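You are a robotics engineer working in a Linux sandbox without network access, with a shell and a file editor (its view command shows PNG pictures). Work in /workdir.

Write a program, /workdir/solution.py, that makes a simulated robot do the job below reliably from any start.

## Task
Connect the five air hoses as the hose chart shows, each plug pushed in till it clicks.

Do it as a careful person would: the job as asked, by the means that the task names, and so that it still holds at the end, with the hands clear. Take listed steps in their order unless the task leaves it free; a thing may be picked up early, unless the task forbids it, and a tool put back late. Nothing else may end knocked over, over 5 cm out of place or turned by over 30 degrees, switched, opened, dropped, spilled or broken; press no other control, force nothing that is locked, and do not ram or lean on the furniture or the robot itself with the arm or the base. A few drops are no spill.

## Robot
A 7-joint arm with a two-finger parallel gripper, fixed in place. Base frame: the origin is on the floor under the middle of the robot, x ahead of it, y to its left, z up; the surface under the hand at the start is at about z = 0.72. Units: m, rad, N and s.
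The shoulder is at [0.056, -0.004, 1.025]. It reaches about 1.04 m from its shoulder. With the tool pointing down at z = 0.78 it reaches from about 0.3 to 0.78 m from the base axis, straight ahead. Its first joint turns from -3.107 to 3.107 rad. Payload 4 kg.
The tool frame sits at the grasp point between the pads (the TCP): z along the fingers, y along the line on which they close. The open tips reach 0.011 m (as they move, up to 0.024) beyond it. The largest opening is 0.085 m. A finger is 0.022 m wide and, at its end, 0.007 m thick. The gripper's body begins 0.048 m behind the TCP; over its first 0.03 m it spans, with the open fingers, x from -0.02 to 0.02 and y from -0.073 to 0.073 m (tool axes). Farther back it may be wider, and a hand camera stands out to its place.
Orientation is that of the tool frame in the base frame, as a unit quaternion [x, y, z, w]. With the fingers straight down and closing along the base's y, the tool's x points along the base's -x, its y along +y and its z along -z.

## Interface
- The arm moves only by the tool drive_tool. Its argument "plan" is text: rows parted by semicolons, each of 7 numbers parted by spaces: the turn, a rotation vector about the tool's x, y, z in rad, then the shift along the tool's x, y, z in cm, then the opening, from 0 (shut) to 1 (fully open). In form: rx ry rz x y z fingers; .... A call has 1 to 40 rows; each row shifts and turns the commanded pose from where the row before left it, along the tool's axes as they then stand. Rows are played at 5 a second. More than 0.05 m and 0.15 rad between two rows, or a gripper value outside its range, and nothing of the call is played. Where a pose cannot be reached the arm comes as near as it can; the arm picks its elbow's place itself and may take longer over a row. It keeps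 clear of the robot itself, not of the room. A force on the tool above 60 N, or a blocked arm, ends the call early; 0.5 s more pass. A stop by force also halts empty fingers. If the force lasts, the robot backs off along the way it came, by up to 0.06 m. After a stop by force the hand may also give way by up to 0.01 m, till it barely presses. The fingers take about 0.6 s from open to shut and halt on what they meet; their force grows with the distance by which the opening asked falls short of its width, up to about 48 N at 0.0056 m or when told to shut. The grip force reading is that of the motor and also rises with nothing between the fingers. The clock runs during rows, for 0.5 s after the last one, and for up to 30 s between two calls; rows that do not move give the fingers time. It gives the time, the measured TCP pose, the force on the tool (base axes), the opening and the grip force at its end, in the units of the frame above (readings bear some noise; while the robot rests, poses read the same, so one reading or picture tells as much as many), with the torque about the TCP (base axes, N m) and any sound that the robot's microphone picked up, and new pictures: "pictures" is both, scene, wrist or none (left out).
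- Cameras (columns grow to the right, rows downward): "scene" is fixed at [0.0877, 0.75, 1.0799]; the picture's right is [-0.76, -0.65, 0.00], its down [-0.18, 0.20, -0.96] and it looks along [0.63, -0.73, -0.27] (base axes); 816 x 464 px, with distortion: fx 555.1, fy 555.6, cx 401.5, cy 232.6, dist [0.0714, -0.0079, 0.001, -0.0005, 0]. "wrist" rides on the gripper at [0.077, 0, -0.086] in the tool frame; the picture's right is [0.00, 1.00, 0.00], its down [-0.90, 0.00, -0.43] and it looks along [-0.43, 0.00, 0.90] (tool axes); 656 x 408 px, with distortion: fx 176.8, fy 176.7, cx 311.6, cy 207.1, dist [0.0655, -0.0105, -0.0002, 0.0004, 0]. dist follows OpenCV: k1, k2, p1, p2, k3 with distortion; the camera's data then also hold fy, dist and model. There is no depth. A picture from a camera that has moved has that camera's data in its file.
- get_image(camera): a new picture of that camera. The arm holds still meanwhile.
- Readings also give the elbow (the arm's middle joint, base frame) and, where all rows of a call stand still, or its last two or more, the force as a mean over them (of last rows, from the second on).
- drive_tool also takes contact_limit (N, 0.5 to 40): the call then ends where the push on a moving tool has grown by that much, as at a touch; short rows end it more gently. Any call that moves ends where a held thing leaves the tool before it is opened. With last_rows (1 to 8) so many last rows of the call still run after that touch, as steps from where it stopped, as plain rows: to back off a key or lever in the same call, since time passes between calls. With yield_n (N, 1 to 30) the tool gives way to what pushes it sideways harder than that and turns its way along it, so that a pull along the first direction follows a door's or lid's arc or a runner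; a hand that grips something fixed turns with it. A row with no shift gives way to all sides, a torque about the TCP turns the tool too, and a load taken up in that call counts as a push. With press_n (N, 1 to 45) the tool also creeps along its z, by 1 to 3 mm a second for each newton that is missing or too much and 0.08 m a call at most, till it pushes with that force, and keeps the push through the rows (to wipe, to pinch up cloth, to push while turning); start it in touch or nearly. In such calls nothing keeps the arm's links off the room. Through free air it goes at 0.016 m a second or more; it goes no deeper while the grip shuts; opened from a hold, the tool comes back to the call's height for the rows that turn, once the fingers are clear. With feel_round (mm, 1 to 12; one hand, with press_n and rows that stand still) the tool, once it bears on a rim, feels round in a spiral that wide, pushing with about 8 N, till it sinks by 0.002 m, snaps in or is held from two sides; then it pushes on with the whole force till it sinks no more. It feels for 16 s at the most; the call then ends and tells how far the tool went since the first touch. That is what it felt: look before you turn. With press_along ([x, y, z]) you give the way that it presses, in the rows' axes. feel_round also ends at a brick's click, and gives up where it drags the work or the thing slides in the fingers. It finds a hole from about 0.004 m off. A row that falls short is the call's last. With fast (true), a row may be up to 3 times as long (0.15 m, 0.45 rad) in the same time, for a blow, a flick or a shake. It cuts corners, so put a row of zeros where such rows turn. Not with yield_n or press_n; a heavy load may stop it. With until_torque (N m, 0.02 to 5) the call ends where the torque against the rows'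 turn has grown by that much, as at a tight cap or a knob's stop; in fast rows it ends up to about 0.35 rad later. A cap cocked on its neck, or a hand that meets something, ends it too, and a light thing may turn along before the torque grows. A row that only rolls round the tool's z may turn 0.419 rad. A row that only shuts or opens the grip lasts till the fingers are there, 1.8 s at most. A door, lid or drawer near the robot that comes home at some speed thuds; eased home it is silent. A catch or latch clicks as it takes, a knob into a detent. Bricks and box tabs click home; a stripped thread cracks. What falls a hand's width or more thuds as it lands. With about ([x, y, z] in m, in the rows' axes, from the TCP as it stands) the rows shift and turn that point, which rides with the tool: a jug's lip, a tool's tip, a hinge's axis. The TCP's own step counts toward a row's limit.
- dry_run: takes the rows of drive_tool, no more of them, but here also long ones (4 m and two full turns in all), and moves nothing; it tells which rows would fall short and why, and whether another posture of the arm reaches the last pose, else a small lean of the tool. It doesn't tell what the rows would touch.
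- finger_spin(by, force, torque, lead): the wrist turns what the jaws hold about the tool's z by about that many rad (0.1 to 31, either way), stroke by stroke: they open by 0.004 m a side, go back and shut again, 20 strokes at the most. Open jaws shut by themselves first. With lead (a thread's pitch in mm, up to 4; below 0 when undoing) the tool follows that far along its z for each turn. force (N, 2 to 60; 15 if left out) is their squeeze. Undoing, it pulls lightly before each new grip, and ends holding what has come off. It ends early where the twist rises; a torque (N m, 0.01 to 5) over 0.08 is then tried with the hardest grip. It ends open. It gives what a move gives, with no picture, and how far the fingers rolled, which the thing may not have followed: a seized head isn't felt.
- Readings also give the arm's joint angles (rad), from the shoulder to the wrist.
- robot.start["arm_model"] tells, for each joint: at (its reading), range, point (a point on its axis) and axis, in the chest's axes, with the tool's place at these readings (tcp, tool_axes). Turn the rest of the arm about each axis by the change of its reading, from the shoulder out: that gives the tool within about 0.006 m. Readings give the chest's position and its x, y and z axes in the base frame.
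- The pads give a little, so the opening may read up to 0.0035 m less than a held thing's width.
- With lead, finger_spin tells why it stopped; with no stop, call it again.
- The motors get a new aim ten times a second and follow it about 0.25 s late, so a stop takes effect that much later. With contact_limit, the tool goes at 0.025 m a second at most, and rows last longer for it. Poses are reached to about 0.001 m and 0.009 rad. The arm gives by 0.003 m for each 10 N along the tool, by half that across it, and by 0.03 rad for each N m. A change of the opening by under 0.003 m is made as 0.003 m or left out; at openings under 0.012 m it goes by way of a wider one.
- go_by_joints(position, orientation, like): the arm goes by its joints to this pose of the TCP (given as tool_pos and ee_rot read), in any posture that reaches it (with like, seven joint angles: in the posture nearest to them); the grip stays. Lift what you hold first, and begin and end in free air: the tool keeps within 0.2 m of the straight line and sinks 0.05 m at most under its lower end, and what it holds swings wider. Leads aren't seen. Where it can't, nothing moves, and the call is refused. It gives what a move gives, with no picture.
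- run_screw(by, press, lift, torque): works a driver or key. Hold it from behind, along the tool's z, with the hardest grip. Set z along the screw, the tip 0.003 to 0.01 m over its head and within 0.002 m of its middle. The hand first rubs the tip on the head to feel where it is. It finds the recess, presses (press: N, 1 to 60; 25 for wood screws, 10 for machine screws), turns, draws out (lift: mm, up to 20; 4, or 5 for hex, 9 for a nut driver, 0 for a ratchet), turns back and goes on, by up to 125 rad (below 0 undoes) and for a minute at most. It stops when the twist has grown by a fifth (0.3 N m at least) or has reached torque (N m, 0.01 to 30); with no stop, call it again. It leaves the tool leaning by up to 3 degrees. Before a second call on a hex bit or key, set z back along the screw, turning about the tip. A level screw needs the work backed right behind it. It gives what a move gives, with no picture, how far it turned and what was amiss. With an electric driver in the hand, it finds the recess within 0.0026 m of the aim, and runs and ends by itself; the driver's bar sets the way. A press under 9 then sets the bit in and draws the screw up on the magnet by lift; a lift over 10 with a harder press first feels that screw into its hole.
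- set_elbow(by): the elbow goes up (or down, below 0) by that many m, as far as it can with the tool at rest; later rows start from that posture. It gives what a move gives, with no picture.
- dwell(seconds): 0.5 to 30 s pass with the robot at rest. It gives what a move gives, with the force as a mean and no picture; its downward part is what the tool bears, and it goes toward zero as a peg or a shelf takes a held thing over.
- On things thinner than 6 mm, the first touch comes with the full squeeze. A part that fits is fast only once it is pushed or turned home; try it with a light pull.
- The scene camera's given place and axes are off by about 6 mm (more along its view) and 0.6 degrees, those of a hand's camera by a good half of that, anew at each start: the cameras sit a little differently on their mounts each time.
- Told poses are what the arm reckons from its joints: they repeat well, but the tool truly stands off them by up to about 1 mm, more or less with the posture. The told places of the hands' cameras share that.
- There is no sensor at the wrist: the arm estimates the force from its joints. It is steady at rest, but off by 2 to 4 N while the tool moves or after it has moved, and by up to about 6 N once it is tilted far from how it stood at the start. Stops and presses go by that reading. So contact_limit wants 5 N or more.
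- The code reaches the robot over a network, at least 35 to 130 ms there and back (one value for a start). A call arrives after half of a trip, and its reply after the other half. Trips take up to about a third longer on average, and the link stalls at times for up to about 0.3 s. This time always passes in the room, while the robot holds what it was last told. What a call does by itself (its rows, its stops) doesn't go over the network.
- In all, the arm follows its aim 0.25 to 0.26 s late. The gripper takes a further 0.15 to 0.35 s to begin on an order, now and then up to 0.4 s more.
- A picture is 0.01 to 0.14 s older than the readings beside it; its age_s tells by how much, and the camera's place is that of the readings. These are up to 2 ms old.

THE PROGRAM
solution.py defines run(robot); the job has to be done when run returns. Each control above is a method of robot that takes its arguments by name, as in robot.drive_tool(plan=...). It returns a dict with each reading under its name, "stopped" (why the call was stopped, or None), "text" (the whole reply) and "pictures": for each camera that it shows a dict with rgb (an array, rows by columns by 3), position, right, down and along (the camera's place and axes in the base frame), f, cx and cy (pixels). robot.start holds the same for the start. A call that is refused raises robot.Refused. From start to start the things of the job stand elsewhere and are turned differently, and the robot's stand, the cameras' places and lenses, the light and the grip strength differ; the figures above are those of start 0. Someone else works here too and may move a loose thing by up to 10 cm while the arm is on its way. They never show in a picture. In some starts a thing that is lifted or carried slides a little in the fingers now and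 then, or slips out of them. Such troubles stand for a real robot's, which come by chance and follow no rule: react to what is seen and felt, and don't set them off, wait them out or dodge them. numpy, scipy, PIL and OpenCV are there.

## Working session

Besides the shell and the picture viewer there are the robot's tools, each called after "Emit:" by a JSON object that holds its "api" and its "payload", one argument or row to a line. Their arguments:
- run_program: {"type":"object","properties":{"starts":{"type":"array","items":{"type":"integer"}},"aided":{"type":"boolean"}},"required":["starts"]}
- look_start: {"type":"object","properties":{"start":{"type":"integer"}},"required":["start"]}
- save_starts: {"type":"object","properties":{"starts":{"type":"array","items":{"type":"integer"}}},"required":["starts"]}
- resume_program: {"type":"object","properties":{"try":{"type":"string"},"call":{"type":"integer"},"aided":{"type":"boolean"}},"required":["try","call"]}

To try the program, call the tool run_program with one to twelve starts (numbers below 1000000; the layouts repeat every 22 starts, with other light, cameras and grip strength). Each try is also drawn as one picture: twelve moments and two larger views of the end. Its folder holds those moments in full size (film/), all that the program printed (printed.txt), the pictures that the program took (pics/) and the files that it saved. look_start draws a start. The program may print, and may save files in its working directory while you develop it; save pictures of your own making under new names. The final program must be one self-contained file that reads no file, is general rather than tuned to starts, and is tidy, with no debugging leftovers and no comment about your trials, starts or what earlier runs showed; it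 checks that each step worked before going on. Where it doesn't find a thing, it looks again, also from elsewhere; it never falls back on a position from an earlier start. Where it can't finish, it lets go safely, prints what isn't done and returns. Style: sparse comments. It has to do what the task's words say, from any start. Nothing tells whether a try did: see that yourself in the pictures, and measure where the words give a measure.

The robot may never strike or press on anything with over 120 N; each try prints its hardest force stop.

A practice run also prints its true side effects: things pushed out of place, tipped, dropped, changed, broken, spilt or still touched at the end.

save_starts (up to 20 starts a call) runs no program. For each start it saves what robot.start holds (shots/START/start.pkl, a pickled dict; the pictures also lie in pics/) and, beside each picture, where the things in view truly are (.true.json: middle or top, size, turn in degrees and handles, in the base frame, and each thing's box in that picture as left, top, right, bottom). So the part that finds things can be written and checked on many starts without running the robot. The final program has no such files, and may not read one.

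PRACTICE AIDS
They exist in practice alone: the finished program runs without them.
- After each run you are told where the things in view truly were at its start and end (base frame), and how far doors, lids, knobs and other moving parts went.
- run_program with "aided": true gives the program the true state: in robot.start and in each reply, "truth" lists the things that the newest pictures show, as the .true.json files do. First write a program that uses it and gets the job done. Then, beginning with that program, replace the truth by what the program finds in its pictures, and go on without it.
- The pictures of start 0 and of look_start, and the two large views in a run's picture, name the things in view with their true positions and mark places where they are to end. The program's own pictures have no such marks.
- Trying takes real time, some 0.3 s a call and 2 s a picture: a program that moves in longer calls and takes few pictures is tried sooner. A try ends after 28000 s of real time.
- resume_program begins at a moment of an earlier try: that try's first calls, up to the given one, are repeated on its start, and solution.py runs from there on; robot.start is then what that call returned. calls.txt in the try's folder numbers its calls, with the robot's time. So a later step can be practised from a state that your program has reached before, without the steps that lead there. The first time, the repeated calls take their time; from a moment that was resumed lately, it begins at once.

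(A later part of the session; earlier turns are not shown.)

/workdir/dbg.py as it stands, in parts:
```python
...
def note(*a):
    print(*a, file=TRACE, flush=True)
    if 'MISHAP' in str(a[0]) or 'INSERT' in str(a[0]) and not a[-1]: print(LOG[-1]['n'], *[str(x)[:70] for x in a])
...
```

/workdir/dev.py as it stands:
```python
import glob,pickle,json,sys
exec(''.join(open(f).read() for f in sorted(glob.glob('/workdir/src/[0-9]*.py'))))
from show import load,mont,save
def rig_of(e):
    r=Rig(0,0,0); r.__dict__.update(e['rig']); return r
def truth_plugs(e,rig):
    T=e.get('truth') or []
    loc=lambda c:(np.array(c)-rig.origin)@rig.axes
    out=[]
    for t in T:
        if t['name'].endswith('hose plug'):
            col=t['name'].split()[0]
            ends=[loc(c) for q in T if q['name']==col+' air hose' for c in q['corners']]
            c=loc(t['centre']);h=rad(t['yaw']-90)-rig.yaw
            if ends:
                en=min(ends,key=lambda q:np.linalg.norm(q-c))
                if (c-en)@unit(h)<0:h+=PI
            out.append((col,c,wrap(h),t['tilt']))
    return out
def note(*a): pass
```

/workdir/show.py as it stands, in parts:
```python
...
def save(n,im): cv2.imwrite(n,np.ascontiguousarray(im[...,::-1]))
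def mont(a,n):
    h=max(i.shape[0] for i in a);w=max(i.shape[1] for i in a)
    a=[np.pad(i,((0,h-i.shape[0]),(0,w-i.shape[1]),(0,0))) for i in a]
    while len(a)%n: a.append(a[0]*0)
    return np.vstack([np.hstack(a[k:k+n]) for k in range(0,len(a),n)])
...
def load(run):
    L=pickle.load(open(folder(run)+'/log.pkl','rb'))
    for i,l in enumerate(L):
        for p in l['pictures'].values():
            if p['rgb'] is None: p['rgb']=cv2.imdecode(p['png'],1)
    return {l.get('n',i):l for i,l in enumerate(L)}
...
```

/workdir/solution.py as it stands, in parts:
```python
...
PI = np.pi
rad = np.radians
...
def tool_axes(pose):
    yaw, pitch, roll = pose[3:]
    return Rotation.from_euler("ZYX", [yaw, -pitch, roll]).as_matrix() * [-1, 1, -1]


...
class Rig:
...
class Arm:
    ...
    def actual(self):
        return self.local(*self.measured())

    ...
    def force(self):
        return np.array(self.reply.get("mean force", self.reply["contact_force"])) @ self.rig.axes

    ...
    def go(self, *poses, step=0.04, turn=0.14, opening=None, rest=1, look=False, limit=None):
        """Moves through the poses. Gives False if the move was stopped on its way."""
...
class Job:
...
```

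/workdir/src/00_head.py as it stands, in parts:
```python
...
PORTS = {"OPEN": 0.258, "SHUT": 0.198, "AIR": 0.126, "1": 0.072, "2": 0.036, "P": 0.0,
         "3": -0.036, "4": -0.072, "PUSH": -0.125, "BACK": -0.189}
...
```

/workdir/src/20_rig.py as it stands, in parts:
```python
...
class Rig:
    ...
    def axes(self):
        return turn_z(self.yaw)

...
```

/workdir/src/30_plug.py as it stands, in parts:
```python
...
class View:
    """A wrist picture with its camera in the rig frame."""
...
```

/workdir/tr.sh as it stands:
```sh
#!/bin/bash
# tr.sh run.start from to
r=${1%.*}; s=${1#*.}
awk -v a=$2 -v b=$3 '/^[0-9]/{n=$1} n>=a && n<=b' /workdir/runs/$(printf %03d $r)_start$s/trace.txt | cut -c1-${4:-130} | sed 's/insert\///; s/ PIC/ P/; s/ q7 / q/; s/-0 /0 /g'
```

```bash
cd /workdir && ./tr.sh 10.14 217 233 | grep -v "cost\|plugs"; ./tr.sh 10.14 262 286 | cut -c1-110; grep -h " P$" runs/010_start14/trace.txt | awk '$1>=217 && $1<=235{print $1}' | tr '\n' ' '
```

```text
217 515s fetch [-0.1342 -0.1164 0.7560] 80 0 0 w4.8 F[1 0 1] q-1.0 
218 517s fetch [-0.1337 -0.1167 0.7442] 85 0 0 w4.8 F[2 -1 1] q-1.0 P
219 519s fetch [-0.1337 -0.1166 0.7443] 85 0 0 w15.6 F[2 -1 0] q-1.0 
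220 521s fetch [-0.1338 -0.0857 0.7446] 100 0 0 w15.6 F[0 -1 2] q-0.9 
221 524s fetch [-0.1274 -0.0165 0.7422] 128 0 0 w45.6 F[0 -1 -0] q-0.7 P
222 526s fetch [-0.1338 -0.0165 0.7434] 102 0 0 w29.6 F[1 0 0] q-1.0 
223 528s fetch [-0.1338 -0.0165 0.7443] 102 0 0 w14.4 F[1 -1 2] q-1.0 P
  seat blue 0.0008 0.0167 -0.8 0.95
224 530s fetch/centre_grip [-0.1337 -0.0165 0.7441] 102 0 0 w20.4 F[0 0 3] q-1.0 
225 531s fetch/centre_grip [-0.1323 -0.0213 0.7439] 102 0 0 w20.4 F[0 2 4] q-1.0 
226 534s fetch/centre_grip [-0.1328 -0.0225 0.7442] 102 0 0 w14.4 F[1 0 4] q-1.0 P
  seat blue -0.0055 0.0163 -1.4 0.94
227 536s fetch/centre_grip [-0.1324 -0.0225 0.7440] 102 0 0 w20.4 F[1 0 3] q-1.0 
228 537s fetch/centre_grip [-0.1296 -0.0344 0.7440] 102 0 0 w20.4 F[1 2 3] q-1.0 
229 540s fetch/centre_grip [-0.1300 -0.0356 0.7443] 102 0 0 w14.4 F[1 1 3] q-1.0 P
  seat blue -0.0076 0.0169 -0.9 0.95
230 542s fetch/centre_grip [-0.1300 -0.0361 0.7441] 102 0 0 w20.4 F[0 -1 4] q-1.0 
231 544s fetch/centre_grip [-0.1268 -0.0491 0.7441] 102 0 0 w20.4 F[1 2 3] q-0.9 
232 546s fetch/centre_grip [-0.1268 -0.0496 0.7443] 102 0 0 w14.8 F[0 1 3] q-0.9 P
  seat blue -0.0114 0.0161 -1.6 0.92
233 548s fetch/centre_grip [-0.1269 -0.0495 0.7441] 102 0 0 w20.8 F[0 -1 2] q-0.9 
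262 618s enter [-0.0345 -0.1254 0.7768] 0 -5 0 w14.8 F[1 0 -0] q-2.8 
263 620s enter [-0.0263 -0.1252 0.7780] 0 -5 0 w14.8 F[-8 0 5] q-2.8 
  depth 0.0047
264 622s push [-0.0238 -0.1251 0.7778] 0 -5 0 w14.8 F[-7 -1 2] q-2.8 
265 624s push [-0.0234 -0.1251 0.7780] 0 -5 0 w14.8 F[-12 0 2] q-2.8 
266 625s push [-0.0224 -0.1254 0.7781] 0 -5 0 w14.8 F[-16 0 3] q-2.8 
267 626s push [-0.0222 -0.1254 0.7782] 0 -5 0 w14.8 F[-20 0 3] q-2.8 
268 628s push [-0.0212 -0.1252 0.7781] 0 -5 0 w14.8 F[-23 0 4] q-2.8 
269 629s push [-0.0211 -0.1251 0.7781] 0 -5 0 w14.8 F[-28 0 4] q-2.8 
270 631s push [-0.0210 -0.1251 0.7782] 0 -6 0 w14.8 F[-32 0 4] q-2.8 
271 632s push [-0.0208 -0.1251 0.7783] 0 -6 0 w14.8 F[-32 -1 2] q-2.8 
272 634s push [-0.0207 -0.1251 0.7783] 0 -6 1 w14.8 F[-33 -2 1] q-2.8 
273 635s push [-0.0205 -0.1250 0.7782] 0 -7 1 w14.8 F[-33 -3 -0] q-2.8 
274 636s push [-0.0202 -0.1250 0.7782] 0 -7 1 w14.8 F[-34 -3 -1] q-2.8 
275 638s push [-0.0202 -0.1250 0.7782] 0 -8 1 w14.8 F[-34 -3 -1] q-2.8 
276 640s push [-0.0198 -0.1253 0.7780] 0 -8 1 w14.8 F[-1 0 -2] q-2.8  stops so far: 1 stopped in row 4: the ar
277 641s push [-0.0205 -0.1254 0.7771] 0 -6 1 w14.8 F[-7 0 2] q-2.8  stops so far: 1
278 643s push [-0.0205 -0.1252 0.7772] 0 -6 1 w14.8 F[-11 0 2] q-2.8  stops so far: 1
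279 644s push [-0.0205 -0.1253 0.7773] 0 -6 1 w14.8 F[-16 0 4] q-2.8  stops so far: 1
280 646s push [-0.0204 -0.1252 0.7772] 0 -6 1 w14.8 F[-20 0 4] q-2.8  stops so far: 1
281 647s push [-0.0203 -0.1252 0.7773] 0 -6 1 w14.8 F[-25 0 5] q-2.8  stops so far: 1
282 648s push [-0.0202 -0.1252 0.7774] 0 -6 1 w14.8 F[-30 1 6] q-2.8  stops so far: 1
283 650s push [-0.0200 -0.1250 0.7774] -1 -7 1 w14.8 F[-31 0 4] q-2.8  stops so far: 1
284 652s push [-0.0203 -0.1249 0.7770] 0 -6 0 w14.8 F[-1 2 -3] q-2.8 P stops so far: 1
285 654s let_go [-0.0198 -0.1257 0.7780] 0 -6 0 w22.0 F[0 0 -1] q-2.8  stops so far: 1
286 656s let_go [-0.0347 -0.1254 0.8632] 0 -5 0 w22.0 F[2 0 -0] q-2.8 P stops so far: 1
  INSERT green PUSH False
```

```bash
cd /workdir && cat > tq.py <<'EOF'
from dev import *
M=pickle.load(open(glob.glob('shots/*/start.pkl')[0],'rb'))['arm_model']
J=M['joints'] if 'joints' in M else M
def chain(q):
    P=[np.array(j['point']) for j in J];A=[np.array(j['axis']) for j in J];t=np.array(M['tcp'])
    for i,j in enumerate(J):
        R=Rotation.from_rotvec(A[i]*(q[i]-j['at'])).as_matrix()
        for k in range(i+1,7): P[k]=P[i]+R@(P[k]-P[i]);A[k]=R@A[k]
        t=P[i]+R@(t-P[i])
    return np.array(P),np.array(A),t
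def tau(e):
    P,A,t=chain(e['joint angles']);F=np.array(e['contact_force']);T=np.array(e['ft_torque'])
    return np.array([A[i]@(np.cross(t-P[i],F)+T) for i in range(7)])
if __name__=='__main__':
  for run in sys.argv[1:]:
    L=load(run);best=None
    for n,e in L.items():
        if e['where'].endswith('push') or run=='8' and e['where'].endswith('insert'):
            F=np.array(e['contact_force'])@rig_of(e).axes
            if best is None or F[0]<best[1][0]: best=(n,F,e)
            if 'snap' in str(e.get('heard')): snap=True
        elif best:
            b=best[2];v=((np.array(b['tool_pos'])-rig_of(b).origin)@rig_of(b).axes)[1]
            print(run,best[0],min(PORTS,key=lambda p:abs(PORTS[p]-v)),best[1].round(0),'tau',tau(b).round(1),'q7 %.1f'%b['joint angles'][6],'snap' if any('snap' in str(L[k].get('heard')) for k in range(best[0]-3,n) if k in L) else '')
            best=None
EOF
python3 - <<'EOF'
import pickle,glob
M=pickle.load(open(glob.glob('/workdir/shots/*/start.pkl')[0],'rb'))['arm_model'];print(str(M)[:900])
EOF
python3 tq.py 8 10.14 10.0
```

```text
{'at': [1.17426, 0.33214, -0.01955, 1.57062, 0.00611, 1.23988, 1.94814], 'range': [[-3.05433, 3.05433], [-2.19911, 2.19911], [-3.05433, 3.05433], [0.03491, 2.53073], [-3.05433, 3.05433], [-2.04204, 2.04204], [-3.05433, 3.05433]], 'point': [[0.06, 0.0, -0.1284], [0.065, -0.0021, 0.0], [0.0973, 0.0587, 0.1989], [0.1179, 0.1244, 0.3978], [0.1843, 0.31, 0.3299], [0.2209, 0.4033, 0.2954], [0.2206, 0.4032, 0.128]], 'axis': [[0.0, 0.0, 1.0], [-0.9224, 0.3862, 0.0], [-0.1259, -0.3008, -0.9453], [-0.9294, 0.3691, 0.0064], [-0.347, -0.8794, 0.3258], [-0.9301, 0.3672, 0.0005], [0.0009, 0.0008, 1.0]], 'slides': [False, False, False, False, False, False, False], 'tcp': [0.2205, 0.4031, -0.0141], 'tool_axes': [[-1.0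, -0.0014, 0.0009], [-0.0014, 1.0, -0.0008], [-0.0009, -0.0008, -1.0]]}Traceback (most recent call last):
  File "/workdir/tq.py", line 24, in <module>
    print(run,best[0],min(PORTS,key=lambda p:abs(PORTS[p]-v)),best[1].round(0),'tau',tau(b).round(1),'q7 %.1f'%b['joint angles'][6],'snap' if any('snap' in str(L[k].get('heard')) for k in range(best[0]-3,n) if k in L) else '')
                                                                                     ~~~^^^
  File "/workdir/tq.py", line 12, in tau
    P,A,t=chain(e['joint angles']);F=np.array(e['contact_force']);T=np.array(e['ft_torque'])
          ~~~~~^^^^^^^^^^^^^^^^^^^
  File "/workdir/tq.py", line 5, in chain
    P=[np.array(j['point']) for j in J];A=[np.array(j['axis']) for j in J];t=np.array(M['tcp'])
                ~^^^^^^^^^
TypeError: string indices must be integers, not 'str'
```

```bash
cd /workdir && python3 - <<'EOF'
s=open('tq.py').read()
s=s.replace("J=M['joints'] if 'joints' in M else M","J=[dict(at=a,point=p,axis=x) for a,p,x in zip(M['at'],M['point'],M['axis'])]")
s=s.replace("'q7 %.1f'%b['joint angles'][6]","'q',np.round(b['joint angles'],1)[4:]")
open('tq.py','w').write(s)
EOF
python3 tq.py 8 10.14 10.0
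```

```text
8 28 OPEN [-28.  -7.   8.] tau [ 5.9  3.  -5.2 12.  -4.7  7.6 -0.1] q [0.4 1.  2.3] snap
8 67 1 [-27.  -0.   8.] tau [ 4.   2.9 -3.5 12.1 -4.8  5.9 -0. ] q [0.6 0.9 2.3] 
8 88 AIR [-26.  -4.   6.] tau [ 3.5  4.5 -2.8 12.7 -4.4  6.9 -0. ] q [0.5 0.9 2.3] snap
8 127 P [-37.   1.  15.] tau [ 3.8  3.1 -3.5 17.2 -6.5  9.2  0. ] q [0.6 0.9 2.4] 
8 149 SHUT [-26.  -4.   4.] tau [ 5.5  4.7 -4.5 12.1 -5.1  6.1 -0.1] q [0.6 1.  2.2] 
8 188 2 [-37.  -3.  11.] tau [ 3.1  4.4 -2.2 17.8 -6.3  9.5  0.1] q [0.7 0.9 2.4] 
10.14 75 SHUT [-27.  -3.   2.] tau [ 6.3  5.4 -5.9 12.5 -3.5  7.8 -0. ] q [0.1 1.  2.6] snap
10.14 104 2 [-27.  -2.   4.] tau [ 2.4  5.2 -1.5 13.7 -4.   6.8  0. ] q [0.6 0.8 2.4] snap
10.14 136 AIR [-28.  -2.   4.] tau [ 5.1  5.4 -5.1 14.3 -3.9  7.6  0. ] q [0.3 0.7 2.4] snap
10.14 173 P [-22.  -0.   2.] tau [ 1.6  4.9 -1.2 12.2 -2.3  4.4 -0.1] q [0.8 0.4 2.2] snap
10.14 207 BACK [-31.   1.   4.] tau [-2.8  6.7  0.2 15.3  6.6  7.2  0.1] q [-0.8  1.  -2.3] snap
10.14 275 PUSH [-34.  -3.  -1.] tau [-2.7  9.4  1.6 18.7  3.6  9.9  0.1] q [-0.3  0.9 -2.8] 
10.14 318 3 [-32.  -2.  -1.] tau [ 0.6  8.3 -2.4 17.3  3.   9.5 -0. ] q [-0.5  0.9 -2.8] snap
10.0 72 OPEN [-37.  -5.   2.] tau [ 6.7  8.  -4.7 17.  -6.3  9.3 -0.1] q [0.5 1.  2.4] snap
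10.0 102 1 [-26.  -2.   3.] tau [ 0.9  4.6 -0.  11.9 -3.6  7.1  0.1] q [0.6 1.1 2.6] snap
10.0 126 SHUT [-25.  -3.   3.] tau [ 3.1  4.2 -2.3 11.2 -3.   6.9  0.1] q [0.4 1.  2.6] snap
10.0 209 AIR [-22.  -1.   5.] tau [ 1.9  2.8 -1.9 10.2 -1.3  6.7  0. ] q [0.1 0.8 2.8] snap
10.0 327 BACK [-34.   1.   1.] tau [-6.2  7.6  1.7 14.2  7.4  7.4  0.2] q [-0.9  1.2 -2.3] snap
10.0 398 PUSH [-39.  -5.   1.] tau [-7.9  9.6  4.6 17.7  7.8  9.6  0.3] q [-0.5  1.2 -2.6] 
10.0 432 3 [-34.   0.   3.] tau [-1.2  6.4 -1.  15.3  4.4  9.4  0.2] q [-0.6  1.1 -2.6] snap
```

```bash
cd /workdir && cat > t10.py <<'EOF'
from dev import *
for run,rngs in (('10.0',[(61,73),(386,401)]),):
    L=load(run)
    for a,b in rngs:
        for n in range(a,b):
            e=L[n];r=rig_of(e);p=(np.array(e['tool_pos'])-r.origin)@r.axes
            ax=Rotation.from_quat(e['ee_rot']).as_matrix();y,pt,ro=np.degrees(Rotation.from_matrix(r.axes.T@ax*[-1,1,-1]).as_euler('ZYX'))
            print(n,e['where'][-7:],(p*1000).round(1),'%.1f %.1f %.1f'%(y,-pt,ro),(np.array(e['contact_force'])@r.axes).round(0),(np.array(e['ft_torque'])@r.axes).round(2),e.get('heard',''),[(t[1].round(4).tolist(),round(np.degrees(t[2])),t[3]) for t in truth_plugs(e,r) if np.linalg.norm(t[1]-p)<0.03] if e['pictures'] else '')
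EOF
python3 t10.py; ./tr.sh 10.0 384 386
```

```text
61 line_up [-53.6 258.5 782. ] 0.0 2.9 0.5 [-1. -1.  0.] [ 0.21 -0.07  0.12]  [([-0.0473, 0.2586, 0.763], -4, 88)]
62 t/enter [-38.2 258.7 782.9] 0.0 2.5 0.0 [-1. -2.  0.] [ 0.26 -0.11  0.09]  
63 t/enter [-28.2 258.5 780.6] 0.0 2.1 0.0 [-4. -1. -2.] [0.12 0.14 0.12]  
64 rt/push [-27.3 258.7 780.4] 0.0 1.9 -0.1 [-9. -2.  1.] [0.07 0.03 0.09]  
65 rt/push [-26.5 258.6 780.7] 0.1 1.7 -0.2 [-12.  -3.   2.] [ 0.05  0.08 -0.01]  
66 rt/push [-24.4 258.8 780.6] 0.3 1.9 -0.1 [-14.  -3.   2.] [0.19 0.07 0.04]  
67 rt/push [-24.4 258.9 780.6] 0.3 1.8 -0.2 [-19.  -4.   3.] [ 0.16 -0.04  0.01]  
68 rt/push [-24.3 258.9 780.6] 0.1 1.8 -0.1 [-25.  -4.   5.] [0.1  0.05 0.03]  
69 rt/push [-24.2 258.8 780.5] 0.4 1.8 -0.2 [-27.  -3.   4.] [ 0.1   0.2  -0.01]  
70 rt/push [-24.1 258.8 780.5] 0.5 1.6 -0.4 [-31.  -4.   4.] [0.11 0.27 0.01]  
71 rt/push [-21.9 258.5 779.9] 0.4 1.5 -0.3 [-32.  -4.   1.] [ 0.11  0.3  -0.07]  
72 rt/push [-21.7 258.6 779.9] 0.5 1.3 -0.5 [-37.  -5.   2.] [ 0.09  0.31 -0.09]  
386 rt/push [ -24.3 -124.7  781.4] -0.4 -3.9 -0.2 [-9.  0.  3.] [0.05 0.21 0.17]  
387 rt/push [ -21.7 -124.5  780.9] -0.2 -3.3 -0.4 [-10.  -0.   3.] [0.14 0.31 0.22]  
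388 rt/push [ -21.5 -124.5  781. ] -0.3 -3.7 -0.2 [-16.   1.   3.] [0.13 0.34 0.2 ]  
389 rt/push [ -21.3 -124.8  781. ] -0.4 -3.8 -0.1 [-20.   0.   4.] [0.15 0.41 0.21]  
390 rt/push [ -21.2 -124.8  781.1] -0.4 -4.0 -0.0 [-26.   1.   5.] [0.15 0.53 0.36]  
391 rt/push [ -20.9 -124.8  781. ] -0.4 -4.1 -0.1 [-30.   1.   4.] [0.19 0.6  0.22]  
392 rt/push [ -20.8 -124.8  781. ] -0.5 -4.2 -0.0 [-34.  -0.   4.] [0.17 0.67 0.34]  
393 rt/push [ -20.6 -124.9  781.1] -0.7 -4.5 0.2 [-35.  -1.   3.] [0.18 0.61 0.33]  
394 rt/push [ -20.3 -124.9  781. ] -0.6 -4.8 0.3 [-35.  -3.   3.] [0.13 0.76 0.24]  
395 rt/push [ -20.1 -124.9  781. ] -0.6 -5.0 0.5 [-37.  -4.   2.] [0.12 0.67 0.28]  
396 rt/push [ -19.6 -125.   780.8] -0.6 -5.6 0.8 [-37.  -3.   1.] [0.06 0.64 0.25]  
397 rt/push [ -19.3 -125.1  780.8] -0.6 -6.1 0.9 [-38.  -4.   1.] [0.07 0.66 0.25]  
398 rt/push [ -19.3 -125.2  780.7] -0.7 -6.5 1.1 [-39.  -5.   1.] [0.06 0.62 0.32]  
399 rt/push [ -17.9 -125.3  780.3] -0.6 -6.9 1.3 [-1. -1.  1.] [ 0.13 -0.05  0.2 ]  
400 rt/push [ -18.9 -125.2  779.4] -0.7 -4.1 1.3 [-6.  0.  3.] [0.05 0.23 0.1 ]  
384 846s enter [-0.0337 -0.1245 0.7814] 0 -3 0 w14.8 F[-1 0 1] q-2.5 
385 849s enter [-0.0250 -0.1245 0.7811] 0 -4 0 w14.8 F[-6 0 3] q-2.5 
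  depth 0.0040
386 850s push [-0.0243 -0.1247 0.7814] 0 -4 0 w14.8 F[-9 0 3] q-2.6 
```

```bash
cd /workdir && cat > resume.py <<'EOF'
# usage: python3 resume.py RUN CALL body.py  -> solution.py that sets up Job with the logged rig and runs body(job)
import sys,glob,numpy as np
from show import load
L=load(sys.argv[1]);n=int(sys.argv[2])
while n not in L: n-=1
r=L[n]['rig']
src=''.join(open(f).read() for f in sorted(glob.glob('src/[0-9]*.py')))
src+='\n'+open(sys.argv[3]).read()+f'''

def run(robot):
    job = Job(robot)
    rig = Rig({r['origin'][0]}, {r['origin'][1]}, {r['yaw']})
    rig.table = {r['table']}; rig.mount = np.array({r['mount'].tolist()}); rig.sides = { {k:float(v) for k,v in r['sides'].items()} }
    job.arm.rig = rig
    if job.arm.reply["grasp_force"] > 10: job.arm.opening = 0.0
    body(job)
'''+open('dbg.py').read()
open('solution.py','w').write(src)
EOF
cat > b1.py <<'EOF'
def body(job):
    arm = job.arm
    side = -2 * PI
    v = job.rig.sides["PUSH"]
    base = np.r_[arm.actual[:3], side, rad(-3), 0]
    arm.go(base, look=True)
    for k in range(8):
        arm.go(arm.pose + [0.003, 0, 0.0002, 0, rad(0.25), 0], step=0.0015)
        if arm.force[0] < -29: break
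    for d in ([0,0,0,2,0,0],[0,0,0,-2,0,0],[0,0,0,0,2,0],[0,0,0,0,-2,0],[0,0,0,0,0,4],[0,0,0,0,0,-4],[0,1,0,0,0,0],[0,-1,0,0,0,0],[0,0,1.5,0,0,0],[0,0,-1.5,0,0,0]):
        p = arm.pose
        d = np.array(d) * [.001,.001,.001,rad(1),rad(1),rad(1)]
        tip = p[:3] + tool_axes(p) @ [-0.025, 0, 0.02]
        q = p + d
        q[:3] = tip + d[:3] - tool_axes(q) @ [-0.025, 0, 0.02]
        arm.go(q); h = arm.heard
        note("   T", (np.array(arm.reply["ft_torque"]) @ job.rig.axes).round(2))
        arm.go(p)
        if "snap" in h + arm.heard: return
    arm.go(base, look=True)
    for by in (-0.03, -0.03, -0.03):
        arm.reply = arm.robot.set_elbow(by=by)
        note(np.round(arm.reply["joint angles"], 2), arm.reply["elbow"], arm.reply["text"][:200])
    for k in range(16):
        arm.go(arm.pose + [0.003, 0, 0.0002, 0, rad(0.2), 0], step=0.0015)
        note("   T", (np.array(arm.reply["ft_torque"]) @ job.rig.axes).round(2), np.round(arm.reply["joint angles"], 2))
        if arm.force[0] < -54 or "snap" in arm.heard: break
    arm.go(base, look=True)
EOF
python3 resume.py 10.0 385 b1.py; sed -n 383,387p runs/010_start0/calls.txt | cut -c1-150
```

```text
383 844.7 s drive_tool
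384 846.5 s drive_tool
385 848.7 s drive_tool
386 850.0 s drive_tool
387 851.4 s drive_tool
```

Emit:
{"api": "resume_program", "payload": {
  "try": "010_start0",
  "call": 385,
  "aided": true
}}

```text
start 0: the program ran to its end; ended at 865 s after 14 calls; force stops 0; side effects: ah green hose a is still touched; picture: runs/011_start0/film.png
truly, at the start (base frame, m): black air hose middle [0.699, 0.413, 0.724]; black hose plug middle [0.561, 0.422, 0.727], turned -93.0 degrees; black hose plug middle [0.837, 0.407, 0.727], turned 87.0 degrees; yellow air hose middle [0.715, 0.296, 0.724]; yellow hose plug middle [0.57, 0.265, 0.727], turned -79.0 degrees; yellow hose plug middle [0.861, 0.324, 0.727], turned 101.0 degrees; red air hose middle [0.646, 0.358, 0.724]; red hose plug middle [0.497, 0.352, 0.727], turned -88.0 degrees; red hose plug middle [0.794, 0.365, 0.727], turned 92.0 degrees; green air hose middle [0.746, -0.281, 0.724]; green hose plug middle [0.613, -0.243, 0.727], turned -106.0 degrees; blue air hose middle [0.614, -0.312, 0.726]; blue hose plug middle [0.49, -0.373, 0.728], turned -65.0 degrees
truly, at the end (base frame, m): black air hose middle [0.524, 0.116, 0.75]; black hose plug middle [0.622, 0.118, 0.761], turned 90.0 degrees; black hose plug middle [0.579, 0.111, 0.73], turned -90.0 degrees; yellow air hose middle [0.555, 0.154, 0.756]; yellow hose plug middle [0.622, 0.249, 0.76], turned -87.0 degrees; yellow hose plug middle [0.622, 0.064, 0.76], turned -92.0 degrees; red air hose middle [0.502, 0.142, 0.749]; red hose plug middle [0.622, 0.19, 0.76], turned 91.0 degrees; red hose plug middle [0.457, 0.018, 0.728], turned -2.0 degrees; green air hose middle [0.488, -0.13, 0.734]; green hose plug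 middle [0.622, -0.133, 0.76], turned 90.0 degrees; green hose plug middle [0.374, -0.124, 0.663], turned -103.0 degrees; blue air hose middle [0.501, -0.159, 0.74]; blue hose plug middle [0.622, -0.197, 0.76], turned 90.0 degrees; blue hose plug middle [0.439, -0.054, 0.727], turned -166.0 degrees; hose chart middle [0.902, 0.034, 0.853], turned -97.0 degrees
truly, parts that move: card tray right inner wall turns from 90 (shut) to 0 (open) degrees: 0 at the start, 0 to 0 on the way, 0 at the end; card tray right wall top turns from 90 (shut) to 0 (open) degrees: 0 at the start, 0 to 0 on the way, 0 at the end; card tray right outer wall turns from 90 (shut) to 0 (open) degrees: 0 at the start, 0 to 0 on the way, 0 at the end; card tray right front ear turns from 90 (shut) to 0 (open) degrees: 0 at the start, 0 to 0 on the way, 0 at the end
```

```bash
cd /workdir && ./tr.sh 11.0 0 20
```

```text
1 850s _run_code/body [-0.0251 -0.1251 0.7811] 0 -3 0 w14.8 F[-7 -1 1] q-2.5 P
2 851s _run_code/body [-0.0242 -0.1249 0.7813] 0 -3 0 w14.8 F[-10 0 3] q-2.5 
3 852s _run_code/body [-0.0220 -0.1252 0.7807] 0 -3 0 w14.8 F[-10 1 1] q-2.5 
4 854s _run_code/body [-0.0216 -0.1252 0.7808] 0 -3 0 w14.8 F[-16 1 4] q-2.5 
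5 855s _run_code/body [-0.0214 -0.1252 0.7810] 0 -3 0 w14.8 F[-20 2 4] q-2.5 
6 856s _run_code/body [-0.0209 -0.1252 0.7810] 0 -3 0 w14.8 F[-26 2 5] q-2.5 
7 858s _run_code/body [-0.0199 -0.1251 0.7806] 0 -3 0 w14.8 F[-29 2 6] q-2.5 
8 859s _run_code/body [-0.0197 -0.1251 0.7806] 0 -4 0 w14.8 F[-33 2 7] q-2.5 
9 860s _run_code/body [-0.0195 -0.1253 0.7806] 1 -3 0 w15.1 F[-32 4 6] q-2.5 
   T [ 0.14  0.36 -0.17]
10 861s _run_code/body [-0.0190 -0.1249 0.7806] 0 -3 0 w14.8 F[-33 2 6] q-2.5 
11 862s _run_code/body [-0.0188 -0.1250 0.7803] -1 -3 0 w15.1 F[-33 0 6] q-2.6 
   T [0.27 0.37 0.43]
12 863s _run_code/body [-0.0186 -0.1252 0.7803] 0 -3 0 w14.8 F[-33 2 6] q-2.5 
13 864s _run_code/body [-0.0156 -0.1251 0.7794] 0 -1 0 w14.8 F[-24 -1 4] q-2.5  heard: snap
   T [0.37 0.25 0.22]
14 865s _run_code/body [-0.0148 -0.1250 0.7793] 0 -3 0 w14.8 F[-25 -1 2] q-2.5 
```

```bash
cd /workdir && cat > b1.py <<'EOF'
def body(job):
    arm = job.arm
    side = -2 * PI
    base = np.r_[arm.actual[:3], side, rad(-3), 0]
    arm.go(base)
    def about(p, d):
        d = np.array(d) * [.001,.001,.001,rad(1),rad(1),rad(1)]
        tip = p[:3] + tool_axes(p) @ [-0.025, 0, 0.02]
        q = p + d
        q[:3] = tip + d[:3] - tool_axes(q) @ [-0.025, 0, 0.02]
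        return q
    for level in (17, 22, 27, 31):
        for k in range(8):
            if arm.force[0] < -level: break
            arm.go(arm.pose + [0.002, 0, 0.0001, 0, rad(0.17), 0], step=0.0015)
        for d in ([0,0,0,0,0,8],[0,0,0,0,3,0],[0,0,0,2,0,0]):
            p = arm.pose
            arm.go(about(p, d), about(p, -np.array(d)), about(p, d), about(p, -np.array(d)), p, turn=0.05)
            note("   T", d, (np.array(arm.reply["ft_torque"]) @ job.rig.axes).round(2))
            if "snap" in arm.heard: return
EOF
python3 resume.py 10.0 385 b1.py
```

```text
(no output)
```

Emit:
{"api": "resume_program", "payload": {
  "try": "010_start0",
  "call": 385
}}

```text
start 0: the program ran to its end; ended at 876 s after 13 calls; force stops 0; side effects: ah green hose a is still touched; picture: runs/012_start0/film.png
truly, at the start (base frame, m): black air hose middle [0.699, 0.413, 0.724]; black hose plug middle [0.561, 0.422, 0.727], turned -93.0 degrees; black hose plug middle [0.837, 0.407, 0.727], turned 87.0 degrees; yellow air hose middle [0.715, 0.296, 0.724]; yellow hose plug middle [0.57, 0.265, 0.727], turned -79.0 degrees; yellow hose plug middle [0.861, 0.324, 0.727], turned 101.0 degrees; red air hose middle [0.646, 0.358, 0.724]; red hose plug middle [0.497, 0.352, 0.727], turned -88.0 degrees; red hose plug middle [0.794, 0.365, 0.727], turned 92.0 degrees; green air hose middle [0.746, -0.281, 0.724]; green hose plug middle [0.613, -0.243, 0.727], turned -106.0 degrees; blue air hose middle [0.614, -0.312, 0.726]; blue hose plug middle [0.49, -0.373, 0.728], turned -65.0 degrees
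truly, at the end (base frame, m): black air hose middle [0.524, 0.116, 0.75]; black hose plug middle [0.622, 0.118, 0.761], turned 90.0 degrees; black hose plug middle [0.579, 0.111, 0.73], turned -90.0 degrees; yellow air hose middle [0.555, 0.154, 0.756]; yellow hose plug middle [0.622, 0.249, 0.76], turned -87.0 degrees; yellow hose plug middle [0.622, 0.064, 0.76], turned -92.0 degrees; red air hose middle [0.502, 0.142, 0.749]; red hose plug middle [0.622, 0.19, 0.76], turned 91.0 degrees; red hose plug middle [0.457, 0.018, 0.728], turned -2.0 degrees; green air hose middle [0.488, -0.13, 0.734]; green hose plug middle [0.622, -0.133, 0.76], turned 90.0 degrees; green hose plug middle [0.375, -0.124, 0.662], turned -102.0 degrees; blue air hose middle [0.501, -0.159, 0.741]; blue hose plug middle [0.622, -0.197, 0.76], turned 90.0 degrees; blue hose plug middle [0.439, -0.054, 0.728], turned -166.0 degrees; hose chart middle [0.902, 0.034, 0.853], turned -97.0 degrees
```

```bash
cd /workdir && ./tr.sh 12.0 0 40 | sed 's/_run_code.body//'
```

```text
1 850s  [-0.0251 -0.1251 0.7811] 0 -3 0 w14.8 F[-7 -1 1] q-2.5 
2 851s  [-0.0248 -0.1250 0.7811] 0 -3 0 w14.8 F[-9 0 2] q-2.5 
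3 852s  [-0.0238 -0.1250 0.7808] 0 -3 0 w14.8 F[-12 1 3] q-2.5 
4 853s  [-0.0218 -0.1252 0.7808] 0 -3 0 w14.8 F[-10 1 2] q-2.5 
5 854s  [-0.0217 -0.1252 0.7807] 0 -3 0 w14.8 F[-13 2 3] q-2.5 
6 856s  [-0.0214 -0.1251 0.7808] 0 -3 0 w14.8 F[-17 1 3] q-2.5 
7 861s  [-0.0198 -0.1250 0.7802] 0 -3 0 w14.8 F[-16 -1 1] q-2.5 
   T [0, 0, 0, 0, 0, 8] [ 0.33 -0.12  0.1 ]
8 864s  [-0.0195 -0.1251 0.7799] 0 -3 0 w14.8 F[-15 -1 1] q-2.5 
   T [0, 0, 0, 0, 3, 0] [0.3  0.16 0.06]
9 867s  [-0.0194 -0.1252 0.7799] 0 -3 0 w14.8 F[-14 0 1] q-2.5 
   T [0, 0, 0, 2, 0, 0] [0.05 0.21 0.1 ]
10 868s  [-0.0194 -0.1252 0.7799] 0 -3 0 w14.8 F[-17 1 2] q-2.5 
11 869s  [-0.0193 -0.1251 0.7800] 0 -3 0 w14.8 F[-20 1 1] q-2.5 
12 870s  [-0.0193 -0.1253 0.7799] 0 -3 0 w14.8 F[-25 2 3] q-2.5 
13 876s  [-0.0152 -0.1249 0.7794] 0 -2 0 w14.8 F[-18 1 0] q-2.5  heard: snap
   T [0, 0, 0, 0, 0, 8] [0.13 0.02 0.23]
```

```bash
cd /workdir && grep -h "depth" runs/010*/trace.txt | awk '{printf "%s ",$2}'; echo; grep -h "seat\|INSERT" runs/010_start0/trace.txt | cut -c1-50 | tr '\n' ';'; echo; ./tr.sh 10.0 286 305 | cut -c1-100;  ./tr.sh 10.0 338 352 | cut -c1-100
```

```text
0.0034 0.0005 0.0034 0.0015 0.0018 0.0018 0.0027 0.0038 0.0035 0.0040 -0.0037 -0.0037 -0.0039 -0.0039 -0.0039 -0.0033 -0.0039 0.0039 -0.0121 -0.0137 -0.0131 -0.0096 -0.0136 -0.0136 -0.0134 0.0042 0.0040 0.0042 0.0032 0.0031 0.0009 0.0023 0.0010 0.0010 0.0008 0.0038 0.0043 -0.0004 0.0005 0.0038 -0.0024 0.0017 0.0050 0.0048 0.0047 0.0045 
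  seat yellow 0.0067 0.0194 -0.2 0.94;  seat yellow 0.0072 0.0198 -2.9 0.95;  INSERT yellow OPEN True;  seat yellow 0.0226 0.0208 -0.4 0.35;  seat yellow 0.0114 0.0193 0.1 0.92;  INSERT yellow 1 True;  seat red 0.0056 0.0210 0.4 0.97;  INSERT red SHUT True;  seat red -0.0077 0.0170 -4.2 0.97;  seat red -0.0098 0.0178 -0.1 0.97;  seat red -0.0112 0.0170 0.6 0.97;  seat red -0.0144 0.0175 2.6 0.78;  seat red -0.0146 0.0168 8.7 0.69;  seat black 0.0073 0.0206 -1.8 0.65;  INSERT black AIR True;  seat black 0.0008 0.0134 19.9 0.31;  seat black -0.0012 0.0129 24.0 0.34;  seat black -0.0013 0.0136 19.3 0.35;  seat black 0.0009 0.0182 0.8 0.36;  seat black 0.0276 0.0188 0.1 0.25;  seat black -0.0103 0.0191 -0.2 0.74;  seat black -0.0116 0.0185 -0.6 0.76;  seat black -0.0124 0.0175 7.6 0.63;  seat black -0.0140 0.0129 36.9 0.40;  seat black -0.0146 0.0091 88.1 0.47;  seat blue 0.0052 0.0192 -0.0 0.96;  INSERT blue BACK True;  seat blue -0.0083 0.0176 -1.6 0.95;  seat blue -0.0107 0.0170 -1.4 0.91;  seat blue -0.0130 0.0161 -2.5 0.85;  seat green 0.0061 0.0196 0.3 0.94;  INSERT green PUSH False;  seat green 0.0068 0.0182 0.3 0.95;  INSERT green 3 True;
286 623s fetch/centre_grip [-0.1268 0.0284 0.7464] -104 0 0 w15.6 F[-2 -2 1] q1.2 P
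  seat black -0.0146 0.0091 88.1 0.47
287 627s  [-0.0838 -0.0324 0.8211] -32 0 0 w15.1 F[0 0 -1] q2.4 
288 631s insert [-0.0697 -0.0170 0.7999] -16 -44 1 w14.8 F[-2 -1 -2] q3.0  out of reach, approached 
  MISHAP black a pose is out of reach
289 633s recover [-0.0697 -0.0172 0.7997] -16 -44 1 w24.5 F[-3 -2 -1] q3.0 
290 634s recover [-0.0688 -0.0175 0.8207] -16 -43 1 w24.5 F[-2 -1 -1] q2.9  out of reach, approached
291 635s fetch [-0.0690 -0.0176 0.8317] -16 -42 1 w60.4 F[-2 -2 0] q2.9 P out of reach, approached a
  MISHAP black a pose is out of reach
292 637s recover [-0.0690 -0.0176 0.8317] -16 -42 1 w24.5 F[-2 -2 0] q2.9 
293 638s recover [-0.0682 -0.0187 0.8420] -16 -42 2 w24.5 F[-2 -2 1] q2.9  out of reach, approached 
294 645s fetch [-0.1694 0.1272 0.8400] 180 0 0 w60.4 F[-1 -4 -0] q0.2 P
  stripe 0.17 -0.025
295 647s fetch [-0.1751 0.1015 0.7763] 180 0 0 w40.5 F[-1 -2 1] q0.4 
296 649s fetch [-0.1744 0.1023 0.7477] 180 0 1 w40.5 F[-3 -2 4] q0.4 
297 651s fetch [-0.1728 0.1000 0.7493] 180 0 1 w4.4 F[-1 -5 7] q0.4 
298 655s fetch [-0.1339 0.0690 0.8190] -81 0 0 w4.1 F[0 1 -1] q1.8 
299 657s fetch [-0.1341 0.0529 0.7580] -81 0 0 w4.1 F[-1 0 2] q1.8 
300 659s fetch [-0.1343 0.0530 0.7459] -85 0 0 w4.1 F[-2 -2 3] q1.8 P
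301 661s fetch [-0.1343 0.0530 0.7459] -85 0 0 w16.0 F[-2 -1 2] q1.8 
302 662s fetch [-0.1351 0.0234 0.7458] -100 0 0 w16.0 F[-2 1 0] q1.6 
303 665s fetch [-0.1292 -0.0470 0.7437] -128 0 0 w46.1 F[-1 0 2] q1.4 P
304 667s fetch [-0.1348 -0.0470 0.7458] -102 0 0 w29.6 F[-2 -1 0] q1.8 
305 669s fetch [-0.1348 -0.0470 0.7459] -102 0 0 w0.0 F[-2 -1 0] q1.8 P
  MISHAP black the plug got away
338 745s fetch [-0.1346 -0.1159 0.7469] 85 0 0 w4.4 F[-2 -2 3] q-0.8 P
339 746s fetch [-0.1351 -0.1158 0.7463] 85 0 0 w16.3 F[-2 -2 2] q-0.8 
340 748s fetch [-0.1347 -0.0851 0.7461] 100 0 0 w16.3 F[0 -2 1] q-0.7 
341 751s fetch [-0.1284 -0.0154 0.7436] 128 0 0 w46.4 F[-1 -2 -0] q-0.4 P
342 753s fetch [-0.1345 -0.0156 0.7454] 102 0 0 w30.4 F[-1 1 1] q-0.7 
343 755s fetch [-0.1345 -0.0154 0.7455] 102 0 0 w14.8 F[-2 1 2] q-0.7 P
  seat blue -0.0083 0.0176 -1.6 0.95
344 757s fetch/centre_grip [-0.1345 -0.0155 0.7455] 102 0 0 w20.4 F[-1 1 1] q-0.7 
345 758s fetch/centre_grip [-0.1321 -0.0304 0.7454] 102 0 0 w20.4 F[-3 0 -0] q-0.7 
346 761s fetch/centre_grip [-0.1319 -0.0306 0.7453] 102 0 0 w14.8 F[-3 0 -1] q-0.7 P
  seat blue -0.0107 0.0170 -1.4 0.91
347 763s fetch/centre_grip [-0.1320 -0.0305 0.7453] 102 0 0 w20.4 F[-2 0 -1] q-0.7 
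348 765s fetch/centre_grip [-0.1280 -0.0475 0.7455] 102 0 0 w20.4 F[-3 0 -1] q-0.7 
349 767s fetch/centre_grip [-0.1277 -0.0480 0.7453] 102 0 0 w15.1 F[-3 0 -1] q-0.7 P
  seat blue -0.0130 0.0161 -2.5 0.85
350 770s fetch/centre_grip [-0.1283 -0.0476 0.7456] 102 0 0 w20.1 F[-3 -1 -1] q-0.7 
351 772s fetch/centre_grip [-0.1245 -0.0677 0.7456] 101 0 0 w20.1 F[-3 -1 -2] q-0.7 
352 774s fetch/centre_grip [-0.1243 -0.0673 0.7456] 101 0 0 w8.0 F[-3 -1 -1] q-0.7 P
  MISHAP blue the plug got away
```

```bash
cd /workdir && cat > t11.py <<'EOF'
# in-hand fits against truth for given runs
from dev import *
def inhand_truth(e,rig,col=None):
    p=(np.array(e['tool_pos'])-rig.origin)@rig.axes
    R=rig.axes.T@Rotation.from_quat(e['ee_rot']).as_matrix()
    T=[t for t in truth_plugs(e,rig) if np.linalg.norm(t[1]-p)<0.05]
    if not T: return None
    t=min(T,key=lambda t:np.linalg.norm(t[1]-p-R[:,2]*0.018))
    c=(t[1]-p)@R
    return t[0],-c[0],c[2],t[3],c[1]
if __name__=='__main__':
  out=[]
  L=load(sys.argv[1])
  for n in map(int,sys.argv[2:]):
    e=L[n];rig=rig_of(e);V=View(e,rig)
    print(n,e['where'],[round(x,4) if not isinstance(x,str) else x for x in inhand_truth(e,rig) or []])
    im=cv2.resize(np.clip(V.image[150:320,232:392]*1.5,0,255).astype(np.uint8),None,fx=2,fy=2,interpolation=cv2.INTER_CUBIC);cv2.putText(im,str(n),(5,20),0,0.7,(255,255,0),2);out.append(im)
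  save('v/a.png',mont(out,4))
EOF
./tr.sh 10.0 218 234 | cut -c1-100; ./tr.sh 10.0 112 117 | cut -c1-100; python3 t11.py 10.0 $(grep -h " PIC" runs/010_start0/trace.txt | awk '$1>=220 && $1<=236{print $1}' | head -8)
```

```text
218 488s fetch [-0.1344 0.0680 0.8200] -80 0 0 w4.8 F[0 0 -2] q1.7 
219 490s fetch [-0.1351 0.0534 0.7583] -80 0 0 w4.8 F[0 1 1] q1.8 
220 492s fetch [-0.1350 0.0538 0.7498] -84 0 0 w4.8 F[-2 1 1] q1.8 P stopped in row 5: the force on 
221 494s fetch [-0.1358 0.0535 0.7498] -84 0 0 w15.6 F[-3 1 2] q1.8 
222 496s fetch [-0.1335 0.0264 0.7493] -101 -1 0 w15.6 F[-2 7 8] q1.6 
223 499s fetch [-0.1305 -0.0468 0.7430] -129 -1 0 w46.7 F[-2 -1 1] q1.4 P
224 500s fetch [-0.1368 -0.0457 0.7443] -103 0 0 w29.6 F[-1 0 1] q1.7 
225 502s fetch [-0.1369 -0.0456 0.7445] -103 0 0 w14.8 F[-1 -1 1] q1.7 P
  seat black 0.0008 0.0134 19.9 0.31
226 504s fetch/centre_grip [-0.1363 -0.0459 0.7446] -103 0 0 w20.1 F[-1 -1 -0] q1.7 
227 506s fetch/centre_grip [-0.1347 -0.0402 0.7446] -103 0 0 w20.1 F[0 -2 -0] q1.7 
228 508s fetch/centre_grip [-0.1347 -0.0401 0.7447] -103 0 0 w14.5 F[0 -2 0] q1.7 P
  seat black -0.0012 0.0129 24.0 0.34
229 510s fetch/centre_grip [-0.1347 -0.0401 0.7447] -103 0 0 w20.1 F[0 -2 -0] q1.7 
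230 511s fetch/centre_grip [-0.1333 -0.0318 0.7448] -103 0 0 w20.1 F[0 -1 0] q1.7 
231 513s fetch/centre_grip [-0.1333 -0.0318 0.7449] -103 0 0 w14.5 F[0 -1 0] q1.7 P
  seat black -0.0013 0.0136 19.3 0.35
232 515s fetch/centre_grip [-0.1333 -0.0318 0.7449] -103 0 0 w20.1 F[-1 -1 0] q1.7 
233 516s fetch/centre_grip [-0.1310 -0.0234 0.7453] -103 0 0 w20.1 F[-1 -1 1] q1.7 
234 518s fetch/centre_grip [-0.1310 -0.0234 0.7456] -103 0 0 w14.8 F[-1 -1 1] q1.7 P
  seat black 0.0009 0.0182 0.8 0.36
112 262s take [-0.1311 0.3610 0.7485] -178 0 0 w14.8 F[-1 -2 0] q-0.6 P
  seat red 0.0056 0.0210 0.4 0.97
113 266s lift [-0.0407 0.3593 1.0727] -178 -3 -2 w14.8 F[-1 0 -0] q-0.5 P
114 272s  [-0.0013 0.1971 1.0726] 0 0 0 w15.1 F[0 -2 -0] q2.7 
115 275s  [-0.0859 0.1975 0.8424] 0 0 0 w14.8 F[-2 -2 0] q2.5 
116 276s insert [-0.0616 0.1971 0.8131] 0 0 0 w14.8 F[-2 -1 -1] q2.5 
117 278s enter/line_up [-0.0503 0.1978 0.7837] 0 0 0 w14.8 F[-1 -1 -1] q2.5 P
  held red 0.0060 0.0216 0.5 0.87
220 fetch ['red', np.float64(0.0349), np.float64(0.0197), 99, np.float64(0.0245)]
223 fetch ['black', np.float64(0.0242), np.float64(0.0128), 76, np.float64(-0.0033)]
225 fetch ['black', np.float64(0.0113), np.float64(0.0144), 76, np.float64(-0.0009)]
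228 fetch/centre_grip ['black', np.float64(0.015), np.float64(0.0146), 77, np.float64(-0.0012)]
231 fetch/centre_grip ['black', np.float64(0.0164), np.float64(0.0158), 79, np.float64(-0.0014)]
234 fetch/centre_grip ['black', np.float64(0.0186), np.float64(0.0165), 78, np.float64(-0.0002)]
```

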